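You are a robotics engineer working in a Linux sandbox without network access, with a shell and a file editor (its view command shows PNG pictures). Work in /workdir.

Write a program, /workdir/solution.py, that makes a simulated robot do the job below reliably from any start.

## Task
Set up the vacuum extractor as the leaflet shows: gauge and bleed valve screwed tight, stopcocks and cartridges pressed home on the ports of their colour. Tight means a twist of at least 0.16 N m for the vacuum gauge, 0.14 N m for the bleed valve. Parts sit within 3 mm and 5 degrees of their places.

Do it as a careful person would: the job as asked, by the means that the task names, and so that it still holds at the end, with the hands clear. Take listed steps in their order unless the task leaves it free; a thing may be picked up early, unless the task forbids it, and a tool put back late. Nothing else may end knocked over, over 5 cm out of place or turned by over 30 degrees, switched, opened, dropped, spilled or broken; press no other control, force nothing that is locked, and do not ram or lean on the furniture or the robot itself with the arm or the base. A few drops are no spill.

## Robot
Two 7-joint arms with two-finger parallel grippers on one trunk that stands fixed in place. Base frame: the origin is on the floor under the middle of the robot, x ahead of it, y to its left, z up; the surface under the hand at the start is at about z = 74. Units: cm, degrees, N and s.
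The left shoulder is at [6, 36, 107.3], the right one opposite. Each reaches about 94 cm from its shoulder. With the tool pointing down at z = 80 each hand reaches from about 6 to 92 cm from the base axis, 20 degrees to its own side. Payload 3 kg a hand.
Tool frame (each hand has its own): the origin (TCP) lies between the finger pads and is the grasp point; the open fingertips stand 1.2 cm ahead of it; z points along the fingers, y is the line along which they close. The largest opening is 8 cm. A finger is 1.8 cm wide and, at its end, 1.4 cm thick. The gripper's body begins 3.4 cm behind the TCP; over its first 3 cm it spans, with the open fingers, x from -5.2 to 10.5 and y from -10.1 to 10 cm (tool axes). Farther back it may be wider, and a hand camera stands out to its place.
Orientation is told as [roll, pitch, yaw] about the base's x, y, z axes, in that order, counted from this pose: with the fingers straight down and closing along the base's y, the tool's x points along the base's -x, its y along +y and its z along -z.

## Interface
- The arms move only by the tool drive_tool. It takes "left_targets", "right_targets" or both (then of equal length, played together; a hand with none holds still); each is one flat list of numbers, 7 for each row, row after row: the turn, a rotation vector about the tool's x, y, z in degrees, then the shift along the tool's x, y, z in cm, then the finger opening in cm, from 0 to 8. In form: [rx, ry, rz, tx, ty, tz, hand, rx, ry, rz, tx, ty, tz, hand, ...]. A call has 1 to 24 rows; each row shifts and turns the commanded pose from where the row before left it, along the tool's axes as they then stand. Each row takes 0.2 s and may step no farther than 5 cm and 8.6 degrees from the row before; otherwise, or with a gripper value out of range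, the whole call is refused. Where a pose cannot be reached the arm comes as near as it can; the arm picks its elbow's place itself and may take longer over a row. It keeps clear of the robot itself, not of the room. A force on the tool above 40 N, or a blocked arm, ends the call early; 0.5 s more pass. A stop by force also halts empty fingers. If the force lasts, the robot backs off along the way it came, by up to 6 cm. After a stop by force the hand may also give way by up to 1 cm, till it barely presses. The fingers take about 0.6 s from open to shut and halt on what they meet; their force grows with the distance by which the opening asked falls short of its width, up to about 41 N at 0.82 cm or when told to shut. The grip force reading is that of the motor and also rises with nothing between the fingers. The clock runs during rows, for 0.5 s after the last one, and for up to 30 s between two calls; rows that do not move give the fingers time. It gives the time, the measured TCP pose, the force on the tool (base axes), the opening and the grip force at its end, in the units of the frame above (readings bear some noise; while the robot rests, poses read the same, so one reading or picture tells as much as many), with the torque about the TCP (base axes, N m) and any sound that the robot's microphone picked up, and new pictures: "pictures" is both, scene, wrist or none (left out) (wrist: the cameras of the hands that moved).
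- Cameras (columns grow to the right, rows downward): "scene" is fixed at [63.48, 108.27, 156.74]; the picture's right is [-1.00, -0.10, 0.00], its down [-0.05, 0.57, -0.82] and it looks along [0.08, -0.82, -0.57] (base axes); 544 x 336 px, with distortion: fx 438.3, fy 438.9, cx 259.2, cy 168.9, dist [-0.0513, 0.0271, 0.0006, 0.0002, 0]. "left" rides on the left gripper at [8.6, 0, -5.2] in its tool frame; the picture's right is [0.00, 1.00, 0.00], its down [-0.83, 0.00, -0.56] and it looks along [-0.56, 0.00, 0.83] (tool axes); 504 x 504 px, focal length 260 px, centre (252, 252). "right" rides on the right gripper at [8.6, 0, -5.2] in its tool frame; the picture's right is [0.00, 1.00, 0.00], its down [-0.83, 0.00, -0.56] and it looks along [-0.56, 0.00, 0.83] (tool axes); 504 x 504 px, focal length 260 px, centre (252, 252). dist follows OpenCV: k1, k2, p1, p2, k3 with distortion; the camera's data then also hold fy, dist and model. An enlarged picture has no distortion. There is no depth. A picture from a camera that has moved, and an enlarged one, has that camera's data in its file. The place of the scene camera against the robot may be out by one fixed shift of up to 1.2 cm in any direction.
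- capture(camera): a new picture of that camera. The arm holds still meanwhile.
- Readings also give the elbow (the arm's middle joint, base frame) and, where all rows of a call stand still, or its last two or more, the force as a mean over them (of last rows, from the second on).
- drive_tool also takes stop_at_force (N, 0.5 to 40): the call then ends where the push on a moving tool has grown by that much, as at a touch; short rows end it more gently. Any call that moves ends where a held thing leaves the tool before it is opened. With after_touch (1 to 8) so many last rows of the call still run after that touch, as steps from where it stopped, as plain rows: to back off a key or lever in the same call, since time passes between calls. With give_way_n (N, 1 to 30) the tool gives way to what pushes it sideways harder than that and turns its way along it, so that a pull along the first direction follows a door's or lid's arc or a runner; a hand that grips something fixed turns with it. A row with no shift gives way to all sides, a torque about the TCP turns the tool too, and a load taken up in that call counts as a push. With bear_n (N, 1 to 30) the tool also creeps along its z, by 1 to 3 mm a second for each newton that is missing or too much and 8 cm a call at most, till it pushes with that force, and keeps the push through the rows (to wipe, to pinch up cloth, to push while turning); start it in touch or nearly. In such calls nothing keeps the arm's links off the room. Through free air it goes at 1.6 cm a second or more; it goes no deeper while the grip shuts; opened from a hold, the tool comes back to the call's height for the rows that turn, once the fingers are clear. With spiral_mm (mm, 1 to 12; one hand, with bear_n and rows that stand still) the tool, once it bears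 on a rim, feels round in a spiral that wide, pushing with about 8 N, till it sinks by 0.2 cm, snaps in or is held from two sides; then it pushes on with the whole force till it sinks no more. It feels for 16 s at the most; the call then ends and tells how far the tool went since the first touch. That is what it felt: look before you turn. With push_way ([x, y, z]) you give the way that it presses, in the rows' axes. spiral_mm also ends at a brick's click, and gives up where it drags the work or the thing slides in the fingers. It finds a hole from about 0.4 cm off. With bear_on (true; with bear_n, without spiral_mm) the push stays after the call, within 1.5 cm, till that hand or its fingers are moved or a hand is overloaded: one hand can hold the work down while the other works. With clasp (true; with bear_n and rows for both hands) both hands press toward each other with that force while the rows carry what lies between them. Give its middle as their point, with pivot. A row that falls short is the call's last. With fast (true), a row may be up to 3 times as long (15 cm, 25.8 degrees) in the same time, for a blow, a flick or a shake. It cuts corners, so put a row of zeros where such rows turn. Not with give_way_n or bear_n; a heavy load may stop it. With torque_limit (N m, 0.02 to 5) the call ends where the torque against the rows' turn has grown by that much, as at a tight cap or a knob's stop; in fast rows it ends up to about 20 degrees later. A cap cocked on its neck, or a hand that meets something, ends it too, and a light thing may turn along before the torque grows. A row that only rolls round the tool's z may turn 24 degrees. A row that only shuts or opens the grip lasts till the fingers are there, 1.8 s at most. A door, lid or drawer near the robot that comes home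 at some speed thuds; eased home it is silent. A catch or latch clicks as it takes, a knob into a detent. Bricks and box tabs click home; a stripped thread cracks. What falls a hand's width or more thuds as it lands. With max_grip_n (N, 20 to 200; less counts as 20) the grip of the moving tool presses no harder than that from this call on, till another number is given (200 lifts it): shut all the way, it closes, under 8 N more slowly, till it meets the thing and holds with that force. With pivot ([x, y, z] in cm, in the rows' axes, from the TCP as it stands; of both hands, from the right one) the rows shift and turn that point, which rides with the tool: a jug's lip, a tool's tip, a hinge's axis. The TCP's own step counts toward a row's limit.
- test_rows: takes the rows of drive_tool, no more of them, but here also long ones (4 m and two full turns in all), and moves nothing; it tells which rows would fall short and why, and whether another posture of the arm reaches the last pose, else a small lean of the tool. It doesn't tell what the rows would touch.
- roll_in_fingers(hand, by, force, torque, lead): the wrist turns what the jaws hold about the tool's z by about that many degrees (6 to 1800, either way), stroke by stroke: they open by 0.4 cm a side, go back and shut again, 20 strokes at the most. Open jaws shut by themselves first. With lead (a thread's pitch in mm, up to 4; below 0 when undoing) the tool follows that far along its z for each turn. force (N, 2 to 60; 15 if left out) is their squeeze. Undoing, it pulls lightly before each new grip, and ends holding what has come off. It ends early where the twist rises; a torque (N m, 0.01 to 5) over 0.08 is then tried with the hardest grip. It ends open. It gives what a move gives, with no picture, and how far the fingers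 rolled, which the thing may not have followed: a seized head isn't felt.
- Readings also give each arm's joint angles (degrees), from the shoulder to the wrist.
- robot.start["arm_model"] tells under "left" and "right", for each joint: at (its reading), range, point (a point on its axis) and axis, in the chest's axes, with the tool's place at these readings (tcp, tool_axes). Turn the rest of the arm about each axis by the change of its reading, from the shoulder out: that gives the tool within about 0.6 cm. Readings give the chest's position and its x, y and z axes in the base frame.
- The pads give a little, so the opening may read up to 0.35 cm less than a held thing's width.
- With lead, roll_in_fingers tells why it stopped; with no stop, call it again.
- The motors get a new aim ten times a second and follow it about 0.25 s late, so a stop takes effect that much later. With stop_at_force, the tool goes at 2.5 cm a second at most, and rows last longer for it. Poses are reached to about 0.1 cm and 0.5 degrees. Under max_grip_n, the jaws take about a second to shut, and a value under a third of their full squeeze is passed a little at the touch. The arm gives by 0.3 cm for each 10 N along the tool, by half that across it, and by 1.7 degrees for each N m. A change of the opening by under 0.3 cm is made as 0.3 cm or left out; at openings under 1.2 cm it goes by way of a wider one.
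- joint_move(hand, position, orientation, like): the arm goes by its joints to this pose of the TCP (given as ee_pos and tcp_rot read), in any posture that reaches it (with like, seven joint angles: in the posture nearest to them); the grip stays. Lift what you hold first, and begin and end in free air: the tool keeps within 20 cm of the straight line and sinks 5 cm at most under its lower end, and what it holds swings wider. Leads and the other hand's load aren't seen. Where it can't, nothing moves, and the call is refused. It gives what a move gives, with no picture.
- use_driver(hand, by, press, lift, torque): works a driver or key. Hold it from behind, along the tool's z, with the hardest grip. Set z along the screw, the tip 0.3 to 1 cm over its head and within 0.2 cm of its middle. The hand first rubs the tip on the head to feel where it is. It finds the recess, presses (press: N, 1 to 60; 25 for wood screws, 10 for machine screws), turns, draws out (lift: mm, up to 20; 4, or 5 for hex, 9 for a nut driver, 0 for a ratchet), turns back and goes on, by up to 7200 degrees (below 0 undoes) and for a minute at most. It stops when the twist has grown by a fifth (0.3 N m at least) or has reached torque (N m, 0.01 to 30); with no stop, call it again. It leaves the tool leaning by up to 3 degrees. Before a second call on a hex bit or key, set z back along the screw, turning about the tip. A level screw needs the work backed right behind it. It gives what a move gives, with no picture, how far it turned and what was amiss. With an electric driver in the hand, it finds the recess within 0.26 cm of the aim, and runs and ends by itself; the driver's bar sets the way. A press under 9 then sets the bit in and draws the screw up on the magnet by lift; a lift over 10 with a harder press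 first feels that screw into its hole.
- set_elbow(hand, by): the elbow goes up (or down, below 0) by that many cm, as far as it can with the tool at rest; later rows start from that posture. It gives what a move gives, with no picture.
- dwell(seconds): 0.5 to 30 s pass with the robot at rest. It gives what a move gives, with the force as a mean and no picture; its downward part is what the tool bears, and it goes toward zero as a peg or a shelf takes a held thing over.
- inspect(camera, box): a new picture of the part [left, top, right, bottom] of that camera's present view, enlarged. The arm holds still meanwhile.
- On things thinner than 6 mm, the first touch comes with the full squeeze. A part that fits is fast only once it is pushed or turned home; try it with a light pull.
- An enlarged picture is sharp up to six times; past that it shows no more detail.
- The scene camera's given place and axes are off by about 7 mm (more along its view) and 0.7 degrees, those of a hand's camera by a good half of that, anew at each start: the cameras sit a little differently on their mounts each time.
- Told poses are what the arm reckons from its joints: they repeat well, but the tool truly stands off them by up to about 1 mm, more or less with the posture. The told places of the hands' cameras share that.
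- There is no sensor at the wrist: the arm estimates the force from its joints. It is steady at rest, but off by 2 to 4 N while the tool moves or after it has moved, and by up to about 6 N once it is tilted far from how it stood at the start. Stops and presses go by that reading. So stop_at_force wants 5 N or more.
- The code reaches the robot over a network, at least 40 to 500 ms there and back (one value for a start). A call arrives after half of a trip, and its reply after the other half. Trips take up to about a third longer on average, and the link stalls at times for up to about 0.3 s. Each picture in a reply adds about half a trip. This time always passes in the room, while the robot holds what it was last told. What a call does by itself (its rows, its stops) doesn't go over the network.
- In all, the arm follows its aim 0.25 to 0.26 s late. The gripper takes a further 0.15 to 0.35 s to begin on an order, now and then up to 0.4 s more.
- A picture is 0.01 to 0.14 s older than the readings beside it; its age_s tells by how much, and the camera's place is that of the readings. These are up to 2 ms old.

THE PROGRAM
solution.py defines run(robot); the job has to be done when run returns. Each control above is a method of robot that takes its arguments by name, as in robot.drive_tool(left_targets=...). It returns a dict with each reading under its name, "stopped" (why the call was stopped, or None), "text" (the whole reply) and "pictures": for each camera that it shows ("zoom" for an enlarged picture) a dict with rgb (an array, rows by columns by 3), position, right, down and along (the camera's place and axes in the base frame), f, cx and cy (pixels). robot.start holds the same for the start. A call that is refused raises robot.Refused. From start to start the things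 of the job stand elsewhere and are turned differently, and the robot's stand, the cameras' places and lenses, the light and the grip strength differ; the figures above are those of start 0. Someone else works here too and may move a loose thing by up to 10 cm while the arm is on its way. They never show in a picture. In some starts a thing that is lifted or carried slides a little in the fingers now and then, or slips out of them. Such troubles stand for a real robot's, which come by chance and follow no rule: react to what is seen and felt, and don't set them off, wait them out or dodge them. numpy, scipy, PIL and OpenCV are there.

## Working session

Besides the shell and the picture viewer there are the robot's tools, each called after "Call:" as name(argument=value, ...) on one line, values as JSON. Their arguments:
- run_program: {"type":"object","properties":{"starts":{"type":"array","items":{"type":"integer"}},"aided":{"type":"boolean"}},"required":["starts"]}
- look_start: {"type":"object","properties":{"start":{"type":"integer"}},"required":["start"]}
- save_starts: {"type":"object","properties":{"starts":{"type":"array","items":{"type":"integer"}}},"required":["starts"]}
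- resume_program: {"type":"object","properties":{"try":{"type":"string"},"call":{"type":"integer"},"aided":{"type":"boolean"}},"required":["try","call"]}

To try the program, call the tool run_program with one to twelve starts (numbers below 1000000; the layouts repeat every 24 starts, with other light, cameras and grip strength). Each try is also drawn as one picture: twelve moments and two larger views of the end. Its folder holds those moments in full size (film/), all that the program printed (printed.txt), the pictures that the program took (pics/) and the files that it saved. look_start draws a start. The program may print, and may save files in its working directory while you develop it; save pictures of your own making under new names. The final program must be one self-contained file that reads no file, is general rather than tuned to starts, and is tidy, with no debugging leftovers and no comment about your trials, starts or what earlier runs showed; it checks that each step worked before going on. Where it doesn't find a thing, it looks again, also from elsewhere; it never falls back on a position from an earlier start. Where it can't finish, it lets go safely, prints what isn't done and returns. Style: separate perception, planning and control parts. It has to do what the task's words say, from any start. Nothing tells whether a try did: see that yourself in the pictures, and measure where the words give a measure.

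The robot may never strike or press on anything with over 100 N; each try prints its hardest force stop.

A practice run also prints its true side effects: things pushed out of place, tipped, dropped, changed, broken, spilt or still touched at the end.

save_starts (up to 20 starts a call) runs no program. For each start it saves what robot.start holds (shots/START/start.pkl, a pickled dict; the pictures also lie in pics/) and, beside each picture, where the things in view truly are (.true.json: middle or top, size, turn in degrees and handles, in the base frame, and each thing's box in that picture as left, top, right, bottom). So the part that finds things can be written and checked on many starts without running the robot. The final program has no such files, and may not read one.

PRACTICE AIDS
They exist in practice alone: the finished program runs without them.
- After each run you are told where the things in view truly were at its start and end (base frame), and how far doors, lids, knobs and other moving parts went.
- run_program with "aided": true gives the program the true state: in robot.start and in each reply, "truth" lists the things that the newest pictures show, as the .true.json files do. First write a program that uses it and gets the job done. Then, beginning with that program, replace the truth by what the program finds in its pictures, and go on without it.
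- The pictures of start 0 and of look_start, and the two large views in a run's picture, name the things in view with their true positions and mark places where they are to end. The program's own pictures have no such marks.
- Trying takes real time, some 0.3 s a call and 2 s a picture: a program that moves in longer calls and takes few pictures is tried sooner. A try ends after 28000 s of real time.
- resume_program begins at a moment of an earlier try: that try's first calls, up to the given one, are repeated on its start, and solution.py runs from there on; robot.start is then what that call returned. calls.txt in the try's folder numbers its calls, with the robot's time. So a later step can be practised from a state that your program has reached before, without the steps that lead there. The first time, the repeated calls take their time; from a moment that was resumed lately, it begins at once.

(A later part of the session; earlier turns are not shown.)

Call:
run_program(starts=[204,205,206,207,208,209,210,211,212,213,214,215], aided=false)

```text
start 204: the program ran to its end; ended at 899 s after 358 calls; force stops 0; side effects: none; picture: runs/055_start204/film.png
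truly, at the start (base frame, cm): extractor tank middle [77.8, 9.3, 79.8], turned -98.0 degrees; collection rack middle [63.8, 29.7, 79.0], turned -95.0 degrees; collection tube middle [88.4, 40.0, 79.3], turned -103.0 degrees; collection tube middle [87.3, 35.6, 79.3], turned -103.0 degrees; collection tube middle [86.3, 31.3, 79.3], turned -103.0 degrees; collection tube middle [85.3, 26.9, 79.3], turned -103.0 degrees; extractor lid middle [59.4, -23.8, 76.6], turned -96.0 degrees; vacuum gauge middle [76.8, 36.1, 76.5], turned -91.0 degrees; bleed valve middle [76.7, 30.1, 76.4], turned -91.0 degrees; red stopcock middle [69.2, -24.3, 76.3], turned -94.0 degrees; yellow stopcock middle [69.9, -15.3, 76.3], turned -94.0 degrees; green stopcock middle [68.9, -28.8, 76.3], turned -94.0 degrees; blue stopcock middle [69.6, -19.8, 76.3], turned -94.0 degrees; red extraction cartridge middle [81.1, -17.1, 78.2], turned -70.0 degrees; yellow extraction cartridge middle [84.1, -25.5, 78.2], turned -70.0 degrees; green extraction cartridge middle [79.6, -12.8, 78.2], turned -70.0 degrees
truly, at the end (base frame, cm): extractor tank middle [65.8, 3.1, 79.8], turned -110.0 degrees; collection rack middle [65.9, 3.0, 80.0], turned -110.0 degrees; collection tube middle [66.9, 5.7, 80.2], turned 81.0 degrees; collection tube middle [64.9, 0.5, 80.2], turned 10.0 degrees; collection tube middle [68.0, 9.3, 80.2], turned 20.0 degrees; collection tube middle [63.6, -3.2, 80.2], turned -10.0 degrees; extractor lid middle [65.8, 3.2, 85.9], turned -110.0 degrees; vacuum gauge middle [69.3, 13.0, 89.4], turned -109.0 degrees; bleed valve middle [62.2, -6.6, 89.3], turned -91.0 degrees; red stopcock middle [67.7, 9.5, 88.7], turned -109.0 degrees; yellow stopcock middle [66.4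, 5.6, 88.7], turned -57.0 degrees; green stopcock middle [64.5, 0.7, 88.7], turned -110.0 degrees; blue stopcock middle [63.2, -2.9, 88.7], turned -109.0 degrees; red extraction cartridge middle [68.0, 9.4, 93.2], turned -30.0 degrees; yellow extraction cartridge middle [66.7, 5.8, 93.2], turned -110.0 degrees; green extraction cartridge middle [64.8, 0.5, 93.2], turned -70.0 degrees

start 205: the program ran to its end; ended at 1367 s after 473 calls; force stops 0; side effects: none; picture: runs/055_start205/film.png
truly, at the start (base frame, cm): extractor tank middle [76.6, 2.8, 79.8], turned -74.0 degrees; collection rack middle [59.9, 35.3, 79.0], turned -83.0 degrees; collection tube middle [87.0, 32.3, 79.3], turned -120.0 degrees; collection tube middle [84.7, 28.4, 79.3], turned -120.0 degrees; collection tube middle [82.5, 24.5, 79.3], turned -120.0 degrees; collection tube middle [80.2, 20.6, 79.3], turned -120.0 degrees; extractor lid middle [62.3, -13.4, 76.6], turned -91.0 degrees; vacuum gauge middle [71.9, 26.2, 76.5], turned -115.0 degrees; bleed valve middle [69.4, 20.7, 76.4], turned -115.0 degrees; red stopcock middle [70.0, -25.6, 76.3], turned -88.0 degrees; yellow stopcock middle [69.8, -16.6, 76.3], turned -88.0 degrees; green stopcock middle [70.2, -30.1, 76.3], turned -88.0 degrees; blue stopcock middle [69.9, -21.1, 76.3], turned -88.0 degrees; red extraction cartridge middle [84.4, -19.1, 78.2], turned -124.0 degrees; yellow extraction cartridge middle [79.4, -26.6, 78.2], turned -124.0 degrees; green extraction cartridge middle [86.9, -15.4, 78.2], turned -124.0 degrees
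truly, at the end (base frame, cm): extractor tank middle [57.9, 12.9, 79.8], turned -90.0 degrees; collection rack middle [57.9, 13.0, 80.0], turned -90.0 degrees; collection tube middle [57.9, 15.7, 80.2], turned 135.0 degrees; collection tube middle [57.9, 10.2, 80.2], turned -108.0 degrees; collection tube middle [58.0, 19.6, 80.2], turned -90.0 degrees; collection tube middle [58.0, 6.4, 80.2], turned -105.0 degrees; extractor lid middle [58.0, 12.9, 85.9], turned -90.0 degrees; vacuum gauge middle [58.0, 23.3, 89.4], turned -90.0 degrees; bleed valve middle [58.0, 2.5, 89.3], turned -20.0 degrees; red stopcock middle [57.6, 19.5, 88.7], turned -89.0 degrees; yellow stopcock middle [57.6, 15.7, 88.7], turned -90.0 degrees; green stopcock middle [57.6, 10.1, 88.7], turned -90.0 degrees; blue stopcock middle [57.6, 6.3, 88.7], turned -89.0 degrees; red extraction cartridge middle [58.0, 19.5, 93.3], turned -171.0 degrees; yellow extraction cartridge middle [58.0, 15.7, 93.2], turned -120.0 degrees; green extraction cartridge middle [58.0, 10.1, 93.3], turned 160.0 degrees
the tank slipped in the fingers
the red stopcock slipped in the fingers

start 206: the program ran to its end; ended at 978 s after 353 calls; force stops 0; side effects: none; picture: runs/055_start206/film.png
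truly, at the start (base frame, cm): extractor tank middle [77.8, 2.6, 79.8], turned -109.0 degrees; collection rack middle [65.5, 31.8, 79.0], turned -100.0 degrees; collection tube middle [86.1, 37.4, 79.3], turned -88.0 degrees; collection tube middle [86.2, 32.9, 79.3], turned -88.0 degrees; collection tube middle [86.4, 28.4, 79.3], turned -88.0 degrees; collection tube middle [86.6, 23.9, 79.3], turned -88.0 degrees; extractor lid middle [58.4, -22.5, 76.6], turned -90.0 degrees; vacuum gauge middle [79.2, 25.7, 76.5], turned -113.0 degrees; bleed valve middle [76.8, 20.2, 76.4], turned -113.0 degrees; red stopcock middle [65.7, -20.7, 76.3], turned -92.0 degrees; yellow stopcock middle [66.0, -11.7, 76.3], turned -92.0 degrees; green stopcock middle [65.6, -25.2, 76.3], turned -92.0 degrees; blue stopcock middle [65.9, -16.2, 76.3], turned -92.0 degrees; red extraction cartridge middle [80.7, -21.7, 78.2], turned -86.0 degrees; yellow extraction cartridge middle [81.4, -30.7, 78.2], turned -86.0 degrees; green extraction cartridge middle [80.4, -17.2, 78.2], turned -86.0 degrees
truly, at the end (base frame, cm): extractor tank middle [62.9, 4.9, 79.8], turned -110.0 degrees; collection rack middle [63.0, 5.0, 80.0], turned -110.0 degrees; collection tube middle [64.0, 7.7, 80.2], turned -59.0 degrees; collection tube middle [62.1, 2.4, 80.2], turned -60.0 degrees; collection tube middle [65.3, 11.3, 80.2], turned -59.0 degrees; collection tube middle [60.7, -1.2, 80.2], turned -57.0 degrees; extractor lid middle [63.0, 4.8, 85.9], turned -110.0 degrees; vacuum gauge middle [66.5, 14.6, 89.4], turned -110.0 degrees; bleed valve middle [59.4, -5.0, 89.3], turned -80.0 degrees; red stopcock middle [64.8, 11.2, 88.7], turned -109.0 degrees; yellow stopcock middle [63.5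, 7.6, 88.7], turned -109.0 degrees; green stopcock middle [61.6, 2.3, 88.7], turned -109.0 degrees; blue stopcock middle [60.4, -1.3, 88.7], turned -109.0 degrees; red extraction cartridge middle [65.2, 11.0, 93.3], turned -100.0 degrees; yellow extraction cartridge middle [63.9, 7.5, 93.2], turned -89.0 degrees; green extraction cartridge middle [62.0, 2.2, 93.2], turned -90.0 degrees

start 207: the program ran to its end; ended at 991 s after 356 calls; force stops 0; side effects: none; picture: runs/055_start207/film.png
truly, at the start (base frame, cm): extractor tank middle [70.6, 5.0, 79.8], turned -106.0 degrees; collection rack middle [59.2, 32.2, 79.0], turned -87.0 degrees; collection tube middle [83.9, 38.8, 79.3], turned -87.0 degrees; collection tube middle [84.1, 34.3, 79.3], turned -87.0 degrees; collection tube middle [84.3, 29.8, 79.3], turned -87.0 degrees; collection tube middle [84.6, 25.3, 79.3], turned -87.0 degrees; extractor lid middle [62.0, -25.8, 76.6], turned -96.0 degrees; vacuum gauge middle [68.5, 35.7, 76.5], turned -82.0 degrees; bleed valve middle [69.3, 29.8, 76.4], turned -82.0 degrees; red stopcock middle [75.6, -25.8, 76.3], turned -80.0 degrees; yellow stopcock middle [73.9, -16.9, 76.3], turned -80.0 degrees; green stopcock middle [76.4, -30.2, 76.3], turned -80.0 degrees; blue stopcock middle [74.8, -21.3, 76.3], turned -80.0 degrees; red extraction cartridge middle [88.3, -17.8, 78.2], turned -117.0 degrees; yellow extraction cartridge middle [84.2, -25.8, 78.2], turned -117.0 degrees; green extraction cartridge middle [90.4, -13.8, 78.2], turned -117.0 degrees
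truly, at the end (base frame, cm): extractor tank middle [67.9, 2.0, 79.8], turned -100.0 degrees; collection rack middle [68.0, 2.0, 80.0], turned -100.0 degrees; collection tube middle [68.5, 4.8, 80.2], turned -89.0 degrees; collection tube middle [67.4, -0.7, 80.2], turned -89.0 degrees; collection tube middle [69.2, 8.5, 80.2], turned -11.0 degrees; collection tube middle [66.8, -4.5, 80.2], turned -86.0 degrees; extractor lid middle [67.9, 2.0, 85.9], turned -100.0 degrees; vacuum gauge middle [69.8, 12.2, 89.4], turned -100.0 degrees; bleed valve middle [66.1, -8.3, 89.3], turned -159.0 degrees; red stopcock middle [68.7, 8.5, 88.7], turned -100.0 degrees; yellow stopcock middle [68.0, 4.8, 88.7], turned -100.0 degrees; green stopcock middle [67.0, -0.7, 88.7], turned -100.0 degrees; blue stopcock middle [66.4, -4.5, 88.7], turned -100.0 degrees; red extraction cartridge middle [69.1, 8.5, 93.3], turned -81.0 degrees; yellow extraction cartridge middle [68.4, 4.7, 93.3], turned -110.0 degrees; green extraction cartridge middle [67.4, -0.8, 93.3], turned 0.0 degrees

start 208: the program ran to its end; ended at 848 s after 365 calls; force stops 0; side effects: none; picture: runs/055_start208/film.png
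truly, at the start (base frame, cm): extractor tank middle [73.2, 9.9, 79.8], turned -88.0 degrees; collection rack middle [58.8, 34.0, 79.0], turned -93.0 degrees; collection tube middle [83.3, 33.8, 79.3], turned -88.0 degrees; collection tube middle [83.4, 29.3, 79.3], turned -88.0 degrees; collection tube middle [83.6, 24.8, 79.3], turned -88.0 degrees; collection tube middle [83.8, 20.3, 79.3], turned -88.0 degrees; extractor lid middle [62.2, -28.8, 76.6], turned -76.0 degrees; vacuum gauge middle [70.7, 36.1, 76.5], turned -107.0 degrees; bleed valve middle [69.0, 30.4, 76.4], turned -107.0 degrees; red stopcock middle [73.2, -18.2, 76.3], turned -100.0 degrees; yellow stopcock middle [74.9, -9.3, 76.3], turned -100.0 degrees; green stopcock middle [72.4, -22.6, 76.3], turned -100.0 degrees; blue stopcock middle [74.0, -13.8, 76.3], turned -100.0 degrees; red extraction cartridge middle [86.3, -20.2, 78.2], turned -57.0 degrees; yellow extraction cartridge middle [91.2, -27.7, 78.2], turned -57.0 degrees; green extraction cartridge middle [83.8, -16.4, 78.2], turned -57.0 degrees
truly, at the end (base frame, cm): extractor tank middle [60.2, 1.1, 79.8], turned -100.0 degrees; collection rack middle [60.3, 1.1, 80.0], turned -100.0 degrees; collection tube middle [60.8, 3.8, 80.2], turned -89.0 degrees; collection tube middle [59.9, -1.6, 80.2], turned -90.0 degrees; collection tube middle [61.4, 7.6, 80.2], turned -80.0 degrees; collection tube middle [59.2, -5.4, 80.2], turned -79.0 degrees; extractor lid middle [60.3, 1.1, 85.9], turned -100.0 degrees; vacuum gauge middle [62.1, 11.3, 89.4], turned -100.0 degrees; bleed valve middle [58.5, -9.2, 89.3], turned -111.0 degrees; red stopcock middle [61.0, 7.6, 88.7], turned -100.0 degrees; yellow stopcock middle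 [60.4, 3.9, 88.7], turned -99.0 degrees; green stopcock middle [59.4, -1.6, 88.7], turned -100.0 degrees; blue stopcock middle [58.7, -5.4, 88.7], turned -100.0 degrees; red extraction cartridge middle [61.4, 7.6, 93.4], turned -110.0 degrees; yellow extraction cartridge middle [60.8, 3.8, 93.2], turned -120.0 degrees; green extraction cartridge middle [59.8, -1.7, 93.3], turned 170.0 degrees

start 209: the program ran to its end; ended at 956 s after 371 calls; force stops 0; side effects: none; picture: runs/055_start209/film.png
truly, at the start (base frame, cm): extractor tank middle [74.7, 5.7, 79.8], turned -109.0 degrees; collection rack middle [61.8, 34.6, 79.0], turned -97.0 degrees; collection tube middle [82.2, 38.5, 79.3], turned -103.0 degrees; collection tube middle [81.2, 34.1, 79.3], turned -103.0 degrees; collection tube middle [80.2, 29.7, 79.3], turned -103.0 degrees; collection tube middle [79.2, 25.3, 79.3], turned -103.0 degrees; extractor lid middle [60.3, -26.3, 76.6], turned -88.0 degrees; vacuum gauge middle [71.9, 28.6, 76.5], turned -95.0 degrees; bleed valve middle [71.4, 22.6, 76.4], turned -95.0 degrees; red stopcock middle [73.7, -20.8, 76.3], turned -94.0 degrees; yellow stopcock middle [74.2, -11.8, 76.3], turned -94.0 degrees; green stopcock middle [73.4, -25.3, 76.3], turned -94.0 degrees; blue stopcock middle [74.0, -16.3, 76.3], turned -94.0 degrees; red extraction cartridge middle [82.0, -22.1, 78.2], turned -86.0 degrees; yellow extraction cartridge middle [82.7, -31.1, 78.2], turned -86.0 degrees; green extraction cartridge middle [81.6, -17.6, 78.2], turned -86.0 degrees
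truly, at the end (base frame, cm): extractor tank middle [63.9, 5.0, 79.8], turned -110.0 degrees; collection rack middle [64.0, 4.9, 80.0], turned -110.0 degrees; collection tube middle [64.9, 7.5, 80.2], turned -109.0 degrees; collection tube middle [63.1, 2.2, 80.2], turned -72.0 degrees; collection tube middle [66.2, 11.1, 80.2], turned -100.0 degrees; collection tube middle [61.7, -1.3, 80.2], turned -100.0 degrees; extractor lid middle [63.9, 5.0, 85.9], turned -110.0 degrees; vacuum gauge middle [67.5, 14.8, 89.4], turned -104.0 degrees; bleed valve middle [60.4, -4.8, 89.3], turned -70.0 degrees; red stopcock middle [65.8, 11.3, 88.7], turned -110.0 degrees; yellow stopcock middle [64.5, 7.7, 88.7], turned -109.0 degrees; green stopcock middle [62.6, 2.5, 88.7], turned -110.0 degrees; blue stopcock middle [61.3, -1.1, 88.7], turned -109.0 degrees; red extraction cartridge middle [66.2, 11.2, 93.2], turned -49.0 degrees; yellow extraction cartridge middle [64.9, 7.6, 93.4], turned -90.0 degrees; green extraction cartridge middle [63.0, 2.3, 93.2], turned -90.0 degrees
the gauge slipped in the fingers

start 210: the program ran to its end; ended at 857 s after 351 calls; force stops 0; side effects: none; picture: runs/055_start210/film.png
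truly, at the start (base frame, cm): extractor tank middle [76.9, 2.6, 79.8], turned -70.0 degrees; collection rack middle [60.4, 28.1, 79.0], turned -79.0 degrees; collection tube middle [83.0, 34.1, 79.3], turned -85.0 degrees; collection tube middle [83.4, 29.7, 79.3], turned -85.0 degrees; collection tube middle [83.7, 25.2, 79.3], turned -85.0 degrees; collection tube middle [84.1, 20.7, 79.3], turned -85.0 degrees; extractor lid middle [62.0, -26.0, 76.6], turned -90.0 degrees; vacuum gauge middle [75.9, 33.6, 76.5], turned -113.0 degrees; bleed valve middle [73.7, 28.0, 76.4], turned -113.0 degrees; red stopcock middle [74.1, -26.0, 76.3], turned -59.0 degrees; yellow stopcock middle [69.5, -18.3, 76.3], turned -59.0 degrees; green stopcock middle [76.4, -29.9, 76.3], turned -59.0 degrees; blue stopcock middle [71.8, -22.1, 76.3], turned -59.0 degrees; red extraction cartridge middle [86.8, -18.9, 78.2], turned -98.0 degrees; yellow extraction cartridge middle [85.6, -27.8, 78.2], turned -98.0 degrees; green extraction cartridge middle [87.4, -14.5, 78.2], turned -98.0 degrees
truly, at the end (base frame, cm): extractor tank middle [68.0, 2.9, 79.8], turned -80.0 degrees; collection rack middle [68.0, 3.0, 80.0], turned -80.0 degrees; collection tube middle [67.4, 5.7, 80.2], turned -69.0 degrees; collection tube middle [68.4, 0.2, 80.2], turned -69.0 degrees; collection tube middle [66.8, 9.4, 80.2], turned 10.0 degrees; collection tube middle [69.1, -3.5, 80.2], turned -60.0 degrees; extractor lid middle [68.1, 2.9, 85.9], turned -80.0 degrees; vacuum gauge middle [66.2, 13.2, 89.4], turned -80.0 degrees; bleed valve middle [69.9, -7.3, 89.3], turned -110.0 degrees; red stopcock middle [66.5, 9.4, 88.7], turned -80.0 degrees; yellow stopcock middle [67.2, 5.6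, 88.7], turned -80.0 degrees; green stopcock middle [68.2, 0.1, 88.7], turned -81.0 degrees; blue stopcock middle [68.8, -3.6, 88.7], turned -80.0 degrees; red extraction cartridge middle [66.9, 9.4, 93.3], turned -81.0 degrees; yellow extraction cartridge middle [67.6, 5.7, 93.3], turned -60.0 degrees; green extraction cartridge middle [68.5, 0.2, 93.3], turned -170.0 degrees

start 211: the program ran to its end; ended at 885 s after 384 calls; force stops 1, the hardest at 40 N; side effects: none; picture: runs/055_start211/film.png
truly, at the start (base frame, cm): extractor tank middle [71.6, 4.7, 79.8], turned -86.0 degrees; collection rack middle [60.3, 30.1, 79.0], turned -92.0 degrees; collection tube middle [81.2, 39.2, 79.3], turned -93.0 degrees; collection tube middle [81.1, 34.7, 79.3], turned -93.0 degrees; collection tube middle [80.9, 30.2, 79.3], turned -93.0 degrees; collection tube middle [80.7, 25.7, 79.3], turned -93.0 degrees; extractor lid middle [63.4, -27.6, 76.6], turned -101.0 degrees; vacuum gauge middle [70.4, 32.7, 76.5], turned -80.0 degrees; bleed valve middle [71.5, 26.8, 76.4], turned -80.0 degrees; red stopcock middle [73.0, -24.2, 76.3], turned -91.0 degrees; yellow stopcock middle [73.2, -15.2, 76.3], turned -91.0 degrees; green stopcock middle [72.9, -28.7, 76.3], turned -91.0 degrees; blue stopcock middle [73.1, -19.7, 76.3], turned -91.0 degrees; red extraction cartridge middle [82.1, -13.9, 78.2], turned -81.0 degrees; yellow extraction cartridge middle [83.6, -22.8, 78.2], turned -81.0 degrees; green extraction cartridge middle [81.4, -9.5, 78.2], turned -81.0 degrees
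truly, at the end (base frame, cm): extractor tank middle [68.0, 4.9, 79.8], turned -80.0 degrees; collection rack middle [68.1, 5.0, 80.0], turned -80.0 degrees; collection tube middle [67.7, 7.8, 80.2], turned -61.0 degrees; collection tube middle [68.6, 2.3, 80.2], turned -69.0 degrees; collection tube middle [67.0, 11.5, 80.2], turned -52.0 degrees; collection tube middle [69.2, -1.6, 80.2], turned -59.0 degrees; extractor lid middle [68.1, 4.8, 85.9], turned -80.0 degrees; vacuum gauge middle [66.4, 15.1, 89.4], turned -80.0 degrees; bleed valve middle [69.9, -5.4, 89.3], turned -80.0 degrees; red stopcock middle [66.6, 11.3, 88.7], turned -80.0 degrees; yellow stopcock middle [67.2, 7.5, 88.7], turned -80.0 degrees; green stopcock middle [68.2, 2.0, 88.7], turned -81.0 degrees; blue stopcock middle [68.8, -1.7, 88.7], turned -80.0 degrees; red extraction cartridge middle [67.0, 11.4, 93.2], turned -81.0 degrees; yellow extraction cartridge middle [67.6, 7.6, 93.3], turned -90.0 degrees; green extraction cartridge middle [68.6, 2.1, 93.2], turned -171.0 degrees
the rack slipped in the fingers
the fingers did not close on the lid as they should

start 212: the program ran to its end; ended at 836 s after 353 calls; force stops 0; side effects: none; picture: runs/055_start212/film.png
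truly, at the start (base frame, cm): extractor tank middle [78.2, 6.8, 79.8], turned -118.0 degrees; collection rack middle [57.6, 33.5, 79.0], turned -91.0 degrees; collection tube middle [87.8, 41.0, 79.3], turned -99.0 degrees; collection tube middle [87.1, 36.5, 79.3], turned -99.0 degrees; collection tube middle [86.4, 32.1, 79.3], turned -99.0 degrees; collection tube middle [85.7, 27.6, 79.3], turned -99.0 degrees; extractor lid middle [59.9, -15.7, 76.6], turned -86.0 degrees; vacuum gauge middle [74.0, 33.3, 76.5], turned -71.0 degrees; bleed valve middle [75.9, 27.6, 76.4], turned -71.0 degrees; red stopcock middle [70.2, -26.6, 76.3], turned -88.0 degrees; yellow stopcock middle [69.9, -17.6, 76.3], turned -88.0 degrees; green stopcock middle [70.4, -31.0, 76.3], turned -88.0 degrees; blue stopcock middle [70.0, -22.1, 76.3], turned -88.0 degrees; red extraction cartridge middle [79.3, -24.3, 78.2], turned -97.0 degrees; yellow extraction cartridge middle [78.2, -33.2, 78.2], turned -97.0 degrees; green extraction cartridge middle [79.9, -19.8, 78.2], turned -97.0 degrees
truly, at the end (base frame, cm): extractor tank middle [68.0, 4.8, 79.8], turned -80.0 degrees; collection rack middle [67.9, 4.9, 80.0], turned -80.0 degrees; collection tube middle [67.3, 7.7, 80.2], turned -80.0 degrees; collection tube middle [68.3, 2.1, 80.2], turned -40.0 degrees; collection tube middle [66.7, 11.4, 80.2], turned -50.0 degrees; collection tube middle [68.9, -1.6, 80.2], turned -69.0 degrees; extractor lid middle [68.0, 4.9, 85.9], turned -80.0 degrees; vacuum gauge middle [66.2, 15.1, 89.4], turned -80.0 degrees; bleed valve middle [69.8, -5.4, 89.3], turned -70.0 degrees; red stopcock middle [66.5, 11.3, 88.7], turned -80.0 degrees; yellow stopcock middle [67.1, 7.6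, 88.7], turned -80.0 degrees; green stopcock middle [68.1, 2.0, 88.7], turned -80.0 degrees; blue stopcock middle [68.8, -1.7, 88.7], turned -79.0 degrees; red extraction cartridge middle [66.9, 11.4, 93.3], turned 0.0 degrees; yellow extraction cartridge middle [67.5, 7.6, 93.2], turned -90.0 degrees; green extraction cartridge middle [68.5, 2.1, 93.3], turned -100.0 degrees

start 213: the program ran to its end; ended at 831 s after 361 calls; force stops 0; side effects: none; picture: runs/055_start213/film.png
truly, at the start (base frame, cm): extractor tank middle [71.0, 8.9, 79.8], turned -86.0 degrees; collection rack middle [60.5, 32.4, 79.0], turned -88.0 degrees; collection tube middle [81.0, 41.1, 79.3], turned -54.0 degrees; collection tube middle [83.7, 37.5, 79.3], turned -54.0 degrees; collection tube middle [86.4, 33.8, 79.3], turned -54.0 degrees; collection tube middle [89.0, 30.2, 79.3], turned -54.0 degrees; extractor lid middle [59.3, -25.3, 76.6], turned -89.0 degrees; vacuum gauge middle [71.7, 33.2, 76.5], turned -107.0 degrees; bleed valve middle [69.9, 27.4, 76.4], turned -107.0 degrees; red stopcock middle [68.1, -20.4, 76.3], turned -88.0 degrees; yellow stopcock middle [67.9, -11.4, 76.3], turned -88.0 degrees; green stopcock middle [68.2, -24.9, 76.3], turned -88.0 degrees; blue stopcock middle [68.0, -15.9, 76.3], turned -88.0 degrees; red extraction cartridge middle [86.5, -13.5, 78.2], turned -117.0 degrees; yellow extraction cartridge middle [82.5, -21.6, 78.2], turned -117.0 degrees; green extraction cartridge middle [88.6, -9.5, 78.2], turned -117.0 degrees
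truly, at the end (base frame, cm): extractor tank middle [64.0, 6.0, 79.8], turned -110.0 degrees; collection rack middle [64.1, 6.1, 80.0], turned -110.0 degrees; collection tube middle [65.1, 8.7, 80.2], turned -59.0 degrees; collection tube middle [63.2, 3.5, 80.2], turned -59.0 degrees; collection tube middle [66.3, 12.4, 80.2], turned -30.0 degrees; collection tube middle [61.9, -0.1, 80.2], turned -46.0 degrees; extractor lid middle [64.0, 5.9, 85.9], turned -110.0 degrees; vacuum gauge middle [67.5, 15.7, 89.4], turned -110.0 degrees; bleed valve middle [60.5, -3.9, 89.3], turned -110.0 degrees; red stopcock middle [65.8, 12.3, 88.7], turned -109.0 degrees; yellow stopcock middle [64.6, 8.7, 88.7], turned -109.0 degrees; green stopcock middle [62.7, 3.4, 88.7], turned -109.0 degrees; blue stopcock middle [61.4, -0.2, 88.7], turned -109.0 degrees; red extraction cartridge middle [66.2, 12.1, 93.2], turned -89.0 degrees; yellow extraction cartridge middle [64.9, 8.6, 93.3], turned -120.0 degrees; green extraction cartridge middle [63.1, 3.3, 93.2], turned 10.0 degrees

start 214: the program ran to its end; ended at 859 s after 365 calls; force stops 0; side effects: none; picture: runs/055_start214/film.png
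truly, at the start (base frame, cm): extractor tank middle [75.7, 4.8, 79.8], turned -68.0 degrees; collection rack middle [58.2, 30.5, 79.0], turned -90.0 degrees; collection tube middle [84.2, 39.6, 79.3], turned -91.0 degrees; collection tube middle [84.1, 35.1, 79.3], turned -91.0 degrees; collection tube middle [84.1, 30.6, 79.3], turned -91.0 degrees; collection tube middle [84.0, 26.1, 79.3], turned -91.0 degrees; extractor lid middle [58.8, -21.1, 76.6], turned -95.0 degrees; vacuum gauge middle [70.7, 37.4, 76.5], turned -63.0 degrees; bleed valve middle [73.5, 32.1, 76.4], turned -63.0 degrees; red stopcock middle [76.3, -26.7, 76.3], turned -60.0 degrees; yellow stopcock middle [71.9, -18.9, 76.3], turned -60.0 degrees; green stopcock middle [78.6, -30.6, 76.3], turned -60.0 degrees; blue stopcock middle [74.1, -22.8, 76.3], turned -60.0 degrees; red extraction cartridge middle [86.9, -19.0, 78.2], turned -98.0 degrees; yellow extraction cartridge middle [85.7, -27.9, 78.2], turned -98.0 degrees; green extraction cartridge middle [87.5, -14.5, 78.2], turned -98.0 degrees
truly, at the end (base frame, cm): extractor tank middle [67.9, 5.0, 79.8], turned -70.0 degrees; collection rack middle [67.9, 5.1, 80.0], turned -70.0 degrees; collection tube middle [66.9, 7.7, 80.2], turned -140.0 degrees; collection tube middle [68.8, 2.5, 80.2], turned -59.0 degrees; collection tube middle [65.6, 11.3, 80.2], turned -91.0 degrees; collection tube middle [70.3, -1.2, 80.2], turned -81.0 degrees; extractor lid middle [67.9, 5.0, 85.9], turned -70.0 degrees; vacuum gauge middle [64.4, 14.8, 89.4], turned -71.0 degrees; bleed valve middle [71.5, -4.8, 89.3], turned -60.0 degrees; red stopcock middle [65.3, 11.1, 88.7], turned -70.0 degrees; yellow stopcock middle [66.6, 7.5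, 88.7], turned -71.0 degrees; green stopcock middle [68.5, 2.2, 88.7], turned -71.0 degrees; blue stopcock middle [69.8, -1.3, 88.7], turned -69.0 degrees; red extraction cartridge middle [65.7, 11.2, 93.3], turned -81.0 degrees; yellow extraction cartridge middle [67.0, 7.6, 93.3], turned -50.0 degrees; green extraction cartridge middle [68.9, 2.4, 93.3], turned -150.0 degrees
the rack stopped 0.4 cm short of its seat

start 215: the program ran to its end; ended at 974 s after 351 calls; force stops 0; side effects: none; picture: runs/055_start215/film.png
truly, at the start (base frame, cm): extractor tank middle [79.2, 4.8, 79.8], turned -63.0 degrees; collection rack middle [59.6, 36.7, 79.0], turned -98.0 degrees; collection tube middle [81.5, 43.1, 79.3], turned -75.0 degrees; collection tube middle [82.6, 38.8, 79.3], turned -75.0 degrees; collection tube middle [83.8, 34.4, 79.3], turned -75.0 degrees; collection tube middle [84.9, 30.1, 79.3], turned -75.0 degrees; extractor lid middle [62.3, -27.2, 76.6], turned -79.0 degrees; vacuum gauge middle [69.8, 29.6, 76.5], turned -74.0 degrees; bleed valve middle [71.4, 23.9, 76.4], turned -74.0 degrees; red stopcock middle [74.5, -24.4, 76.3], turned -79.0 degrees; yellow stopcock middle [72.7, -15.6, 76.3], turned -79.0 degrees; green stopcock middle [75.4, -28.9, 76.3], turned -79.0 degrees; blue stopcock middle [73.6, -20.0, 76.3], turned -79.0 degrees; red extraction cartridge middle [87.4, -19.7, 78.2], turned -113.0 degrees; yellow extraction cartridge middle [83.9, -28.0, 78.2], turned -113.0 degrees; green extraction cartridge middle [89.1, -15.5, 78.2], turned -113.0 degrees
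truly, at the end (base frame, cm): extractor tank middle [67.9, 5.0, 79.8], turned -70.0 degrees; collection rack middle [68.1, 5.0, 80.0], turned -70.0 degrees; collection tube middle [67.1, 7.7, 80.2], turned -40.0 degrees; collection tube middle [69.0, 2.2, 80.2], turned -147.0 degrees; collection tube middle [65.8, 11.2, 80.2], turned -30.0 degrees; collection tube middle [70.3, -1.3, 80.2], turned -49.0 degrees; extractor lid middle [68.0, 5.0, 85.9], turned -70.0 degrees; vacuum gauge middle [64.5, 14.8, 89.4], turned -71.0 degrees; bleed valve middle [71.6, -4.8, 89.3], turned -60.0 degrees; red stopcock middle [65.4, 11.1, 88.7], turned -70.0 degrees; yellow stopcock middle [66.7, 7.5, 88.7], turned -69.0 degrees; green stopcock middle [68.6, 2.2, 88.7], turned -70.0 degrees; blue stopcock middle [69.9, -1.3, 88.7], turned -69.0 degrees; red extraction cartridge middle [65.8, 11.2, 93.2], turned -81.0 degrees; yellow extraction cartridge middle [67.1, 7.6, 93.3], turned -91.0 degrees; green extraction cartridge middle [69.0, 2.4, 93.3], turned -100.0 degrees
```

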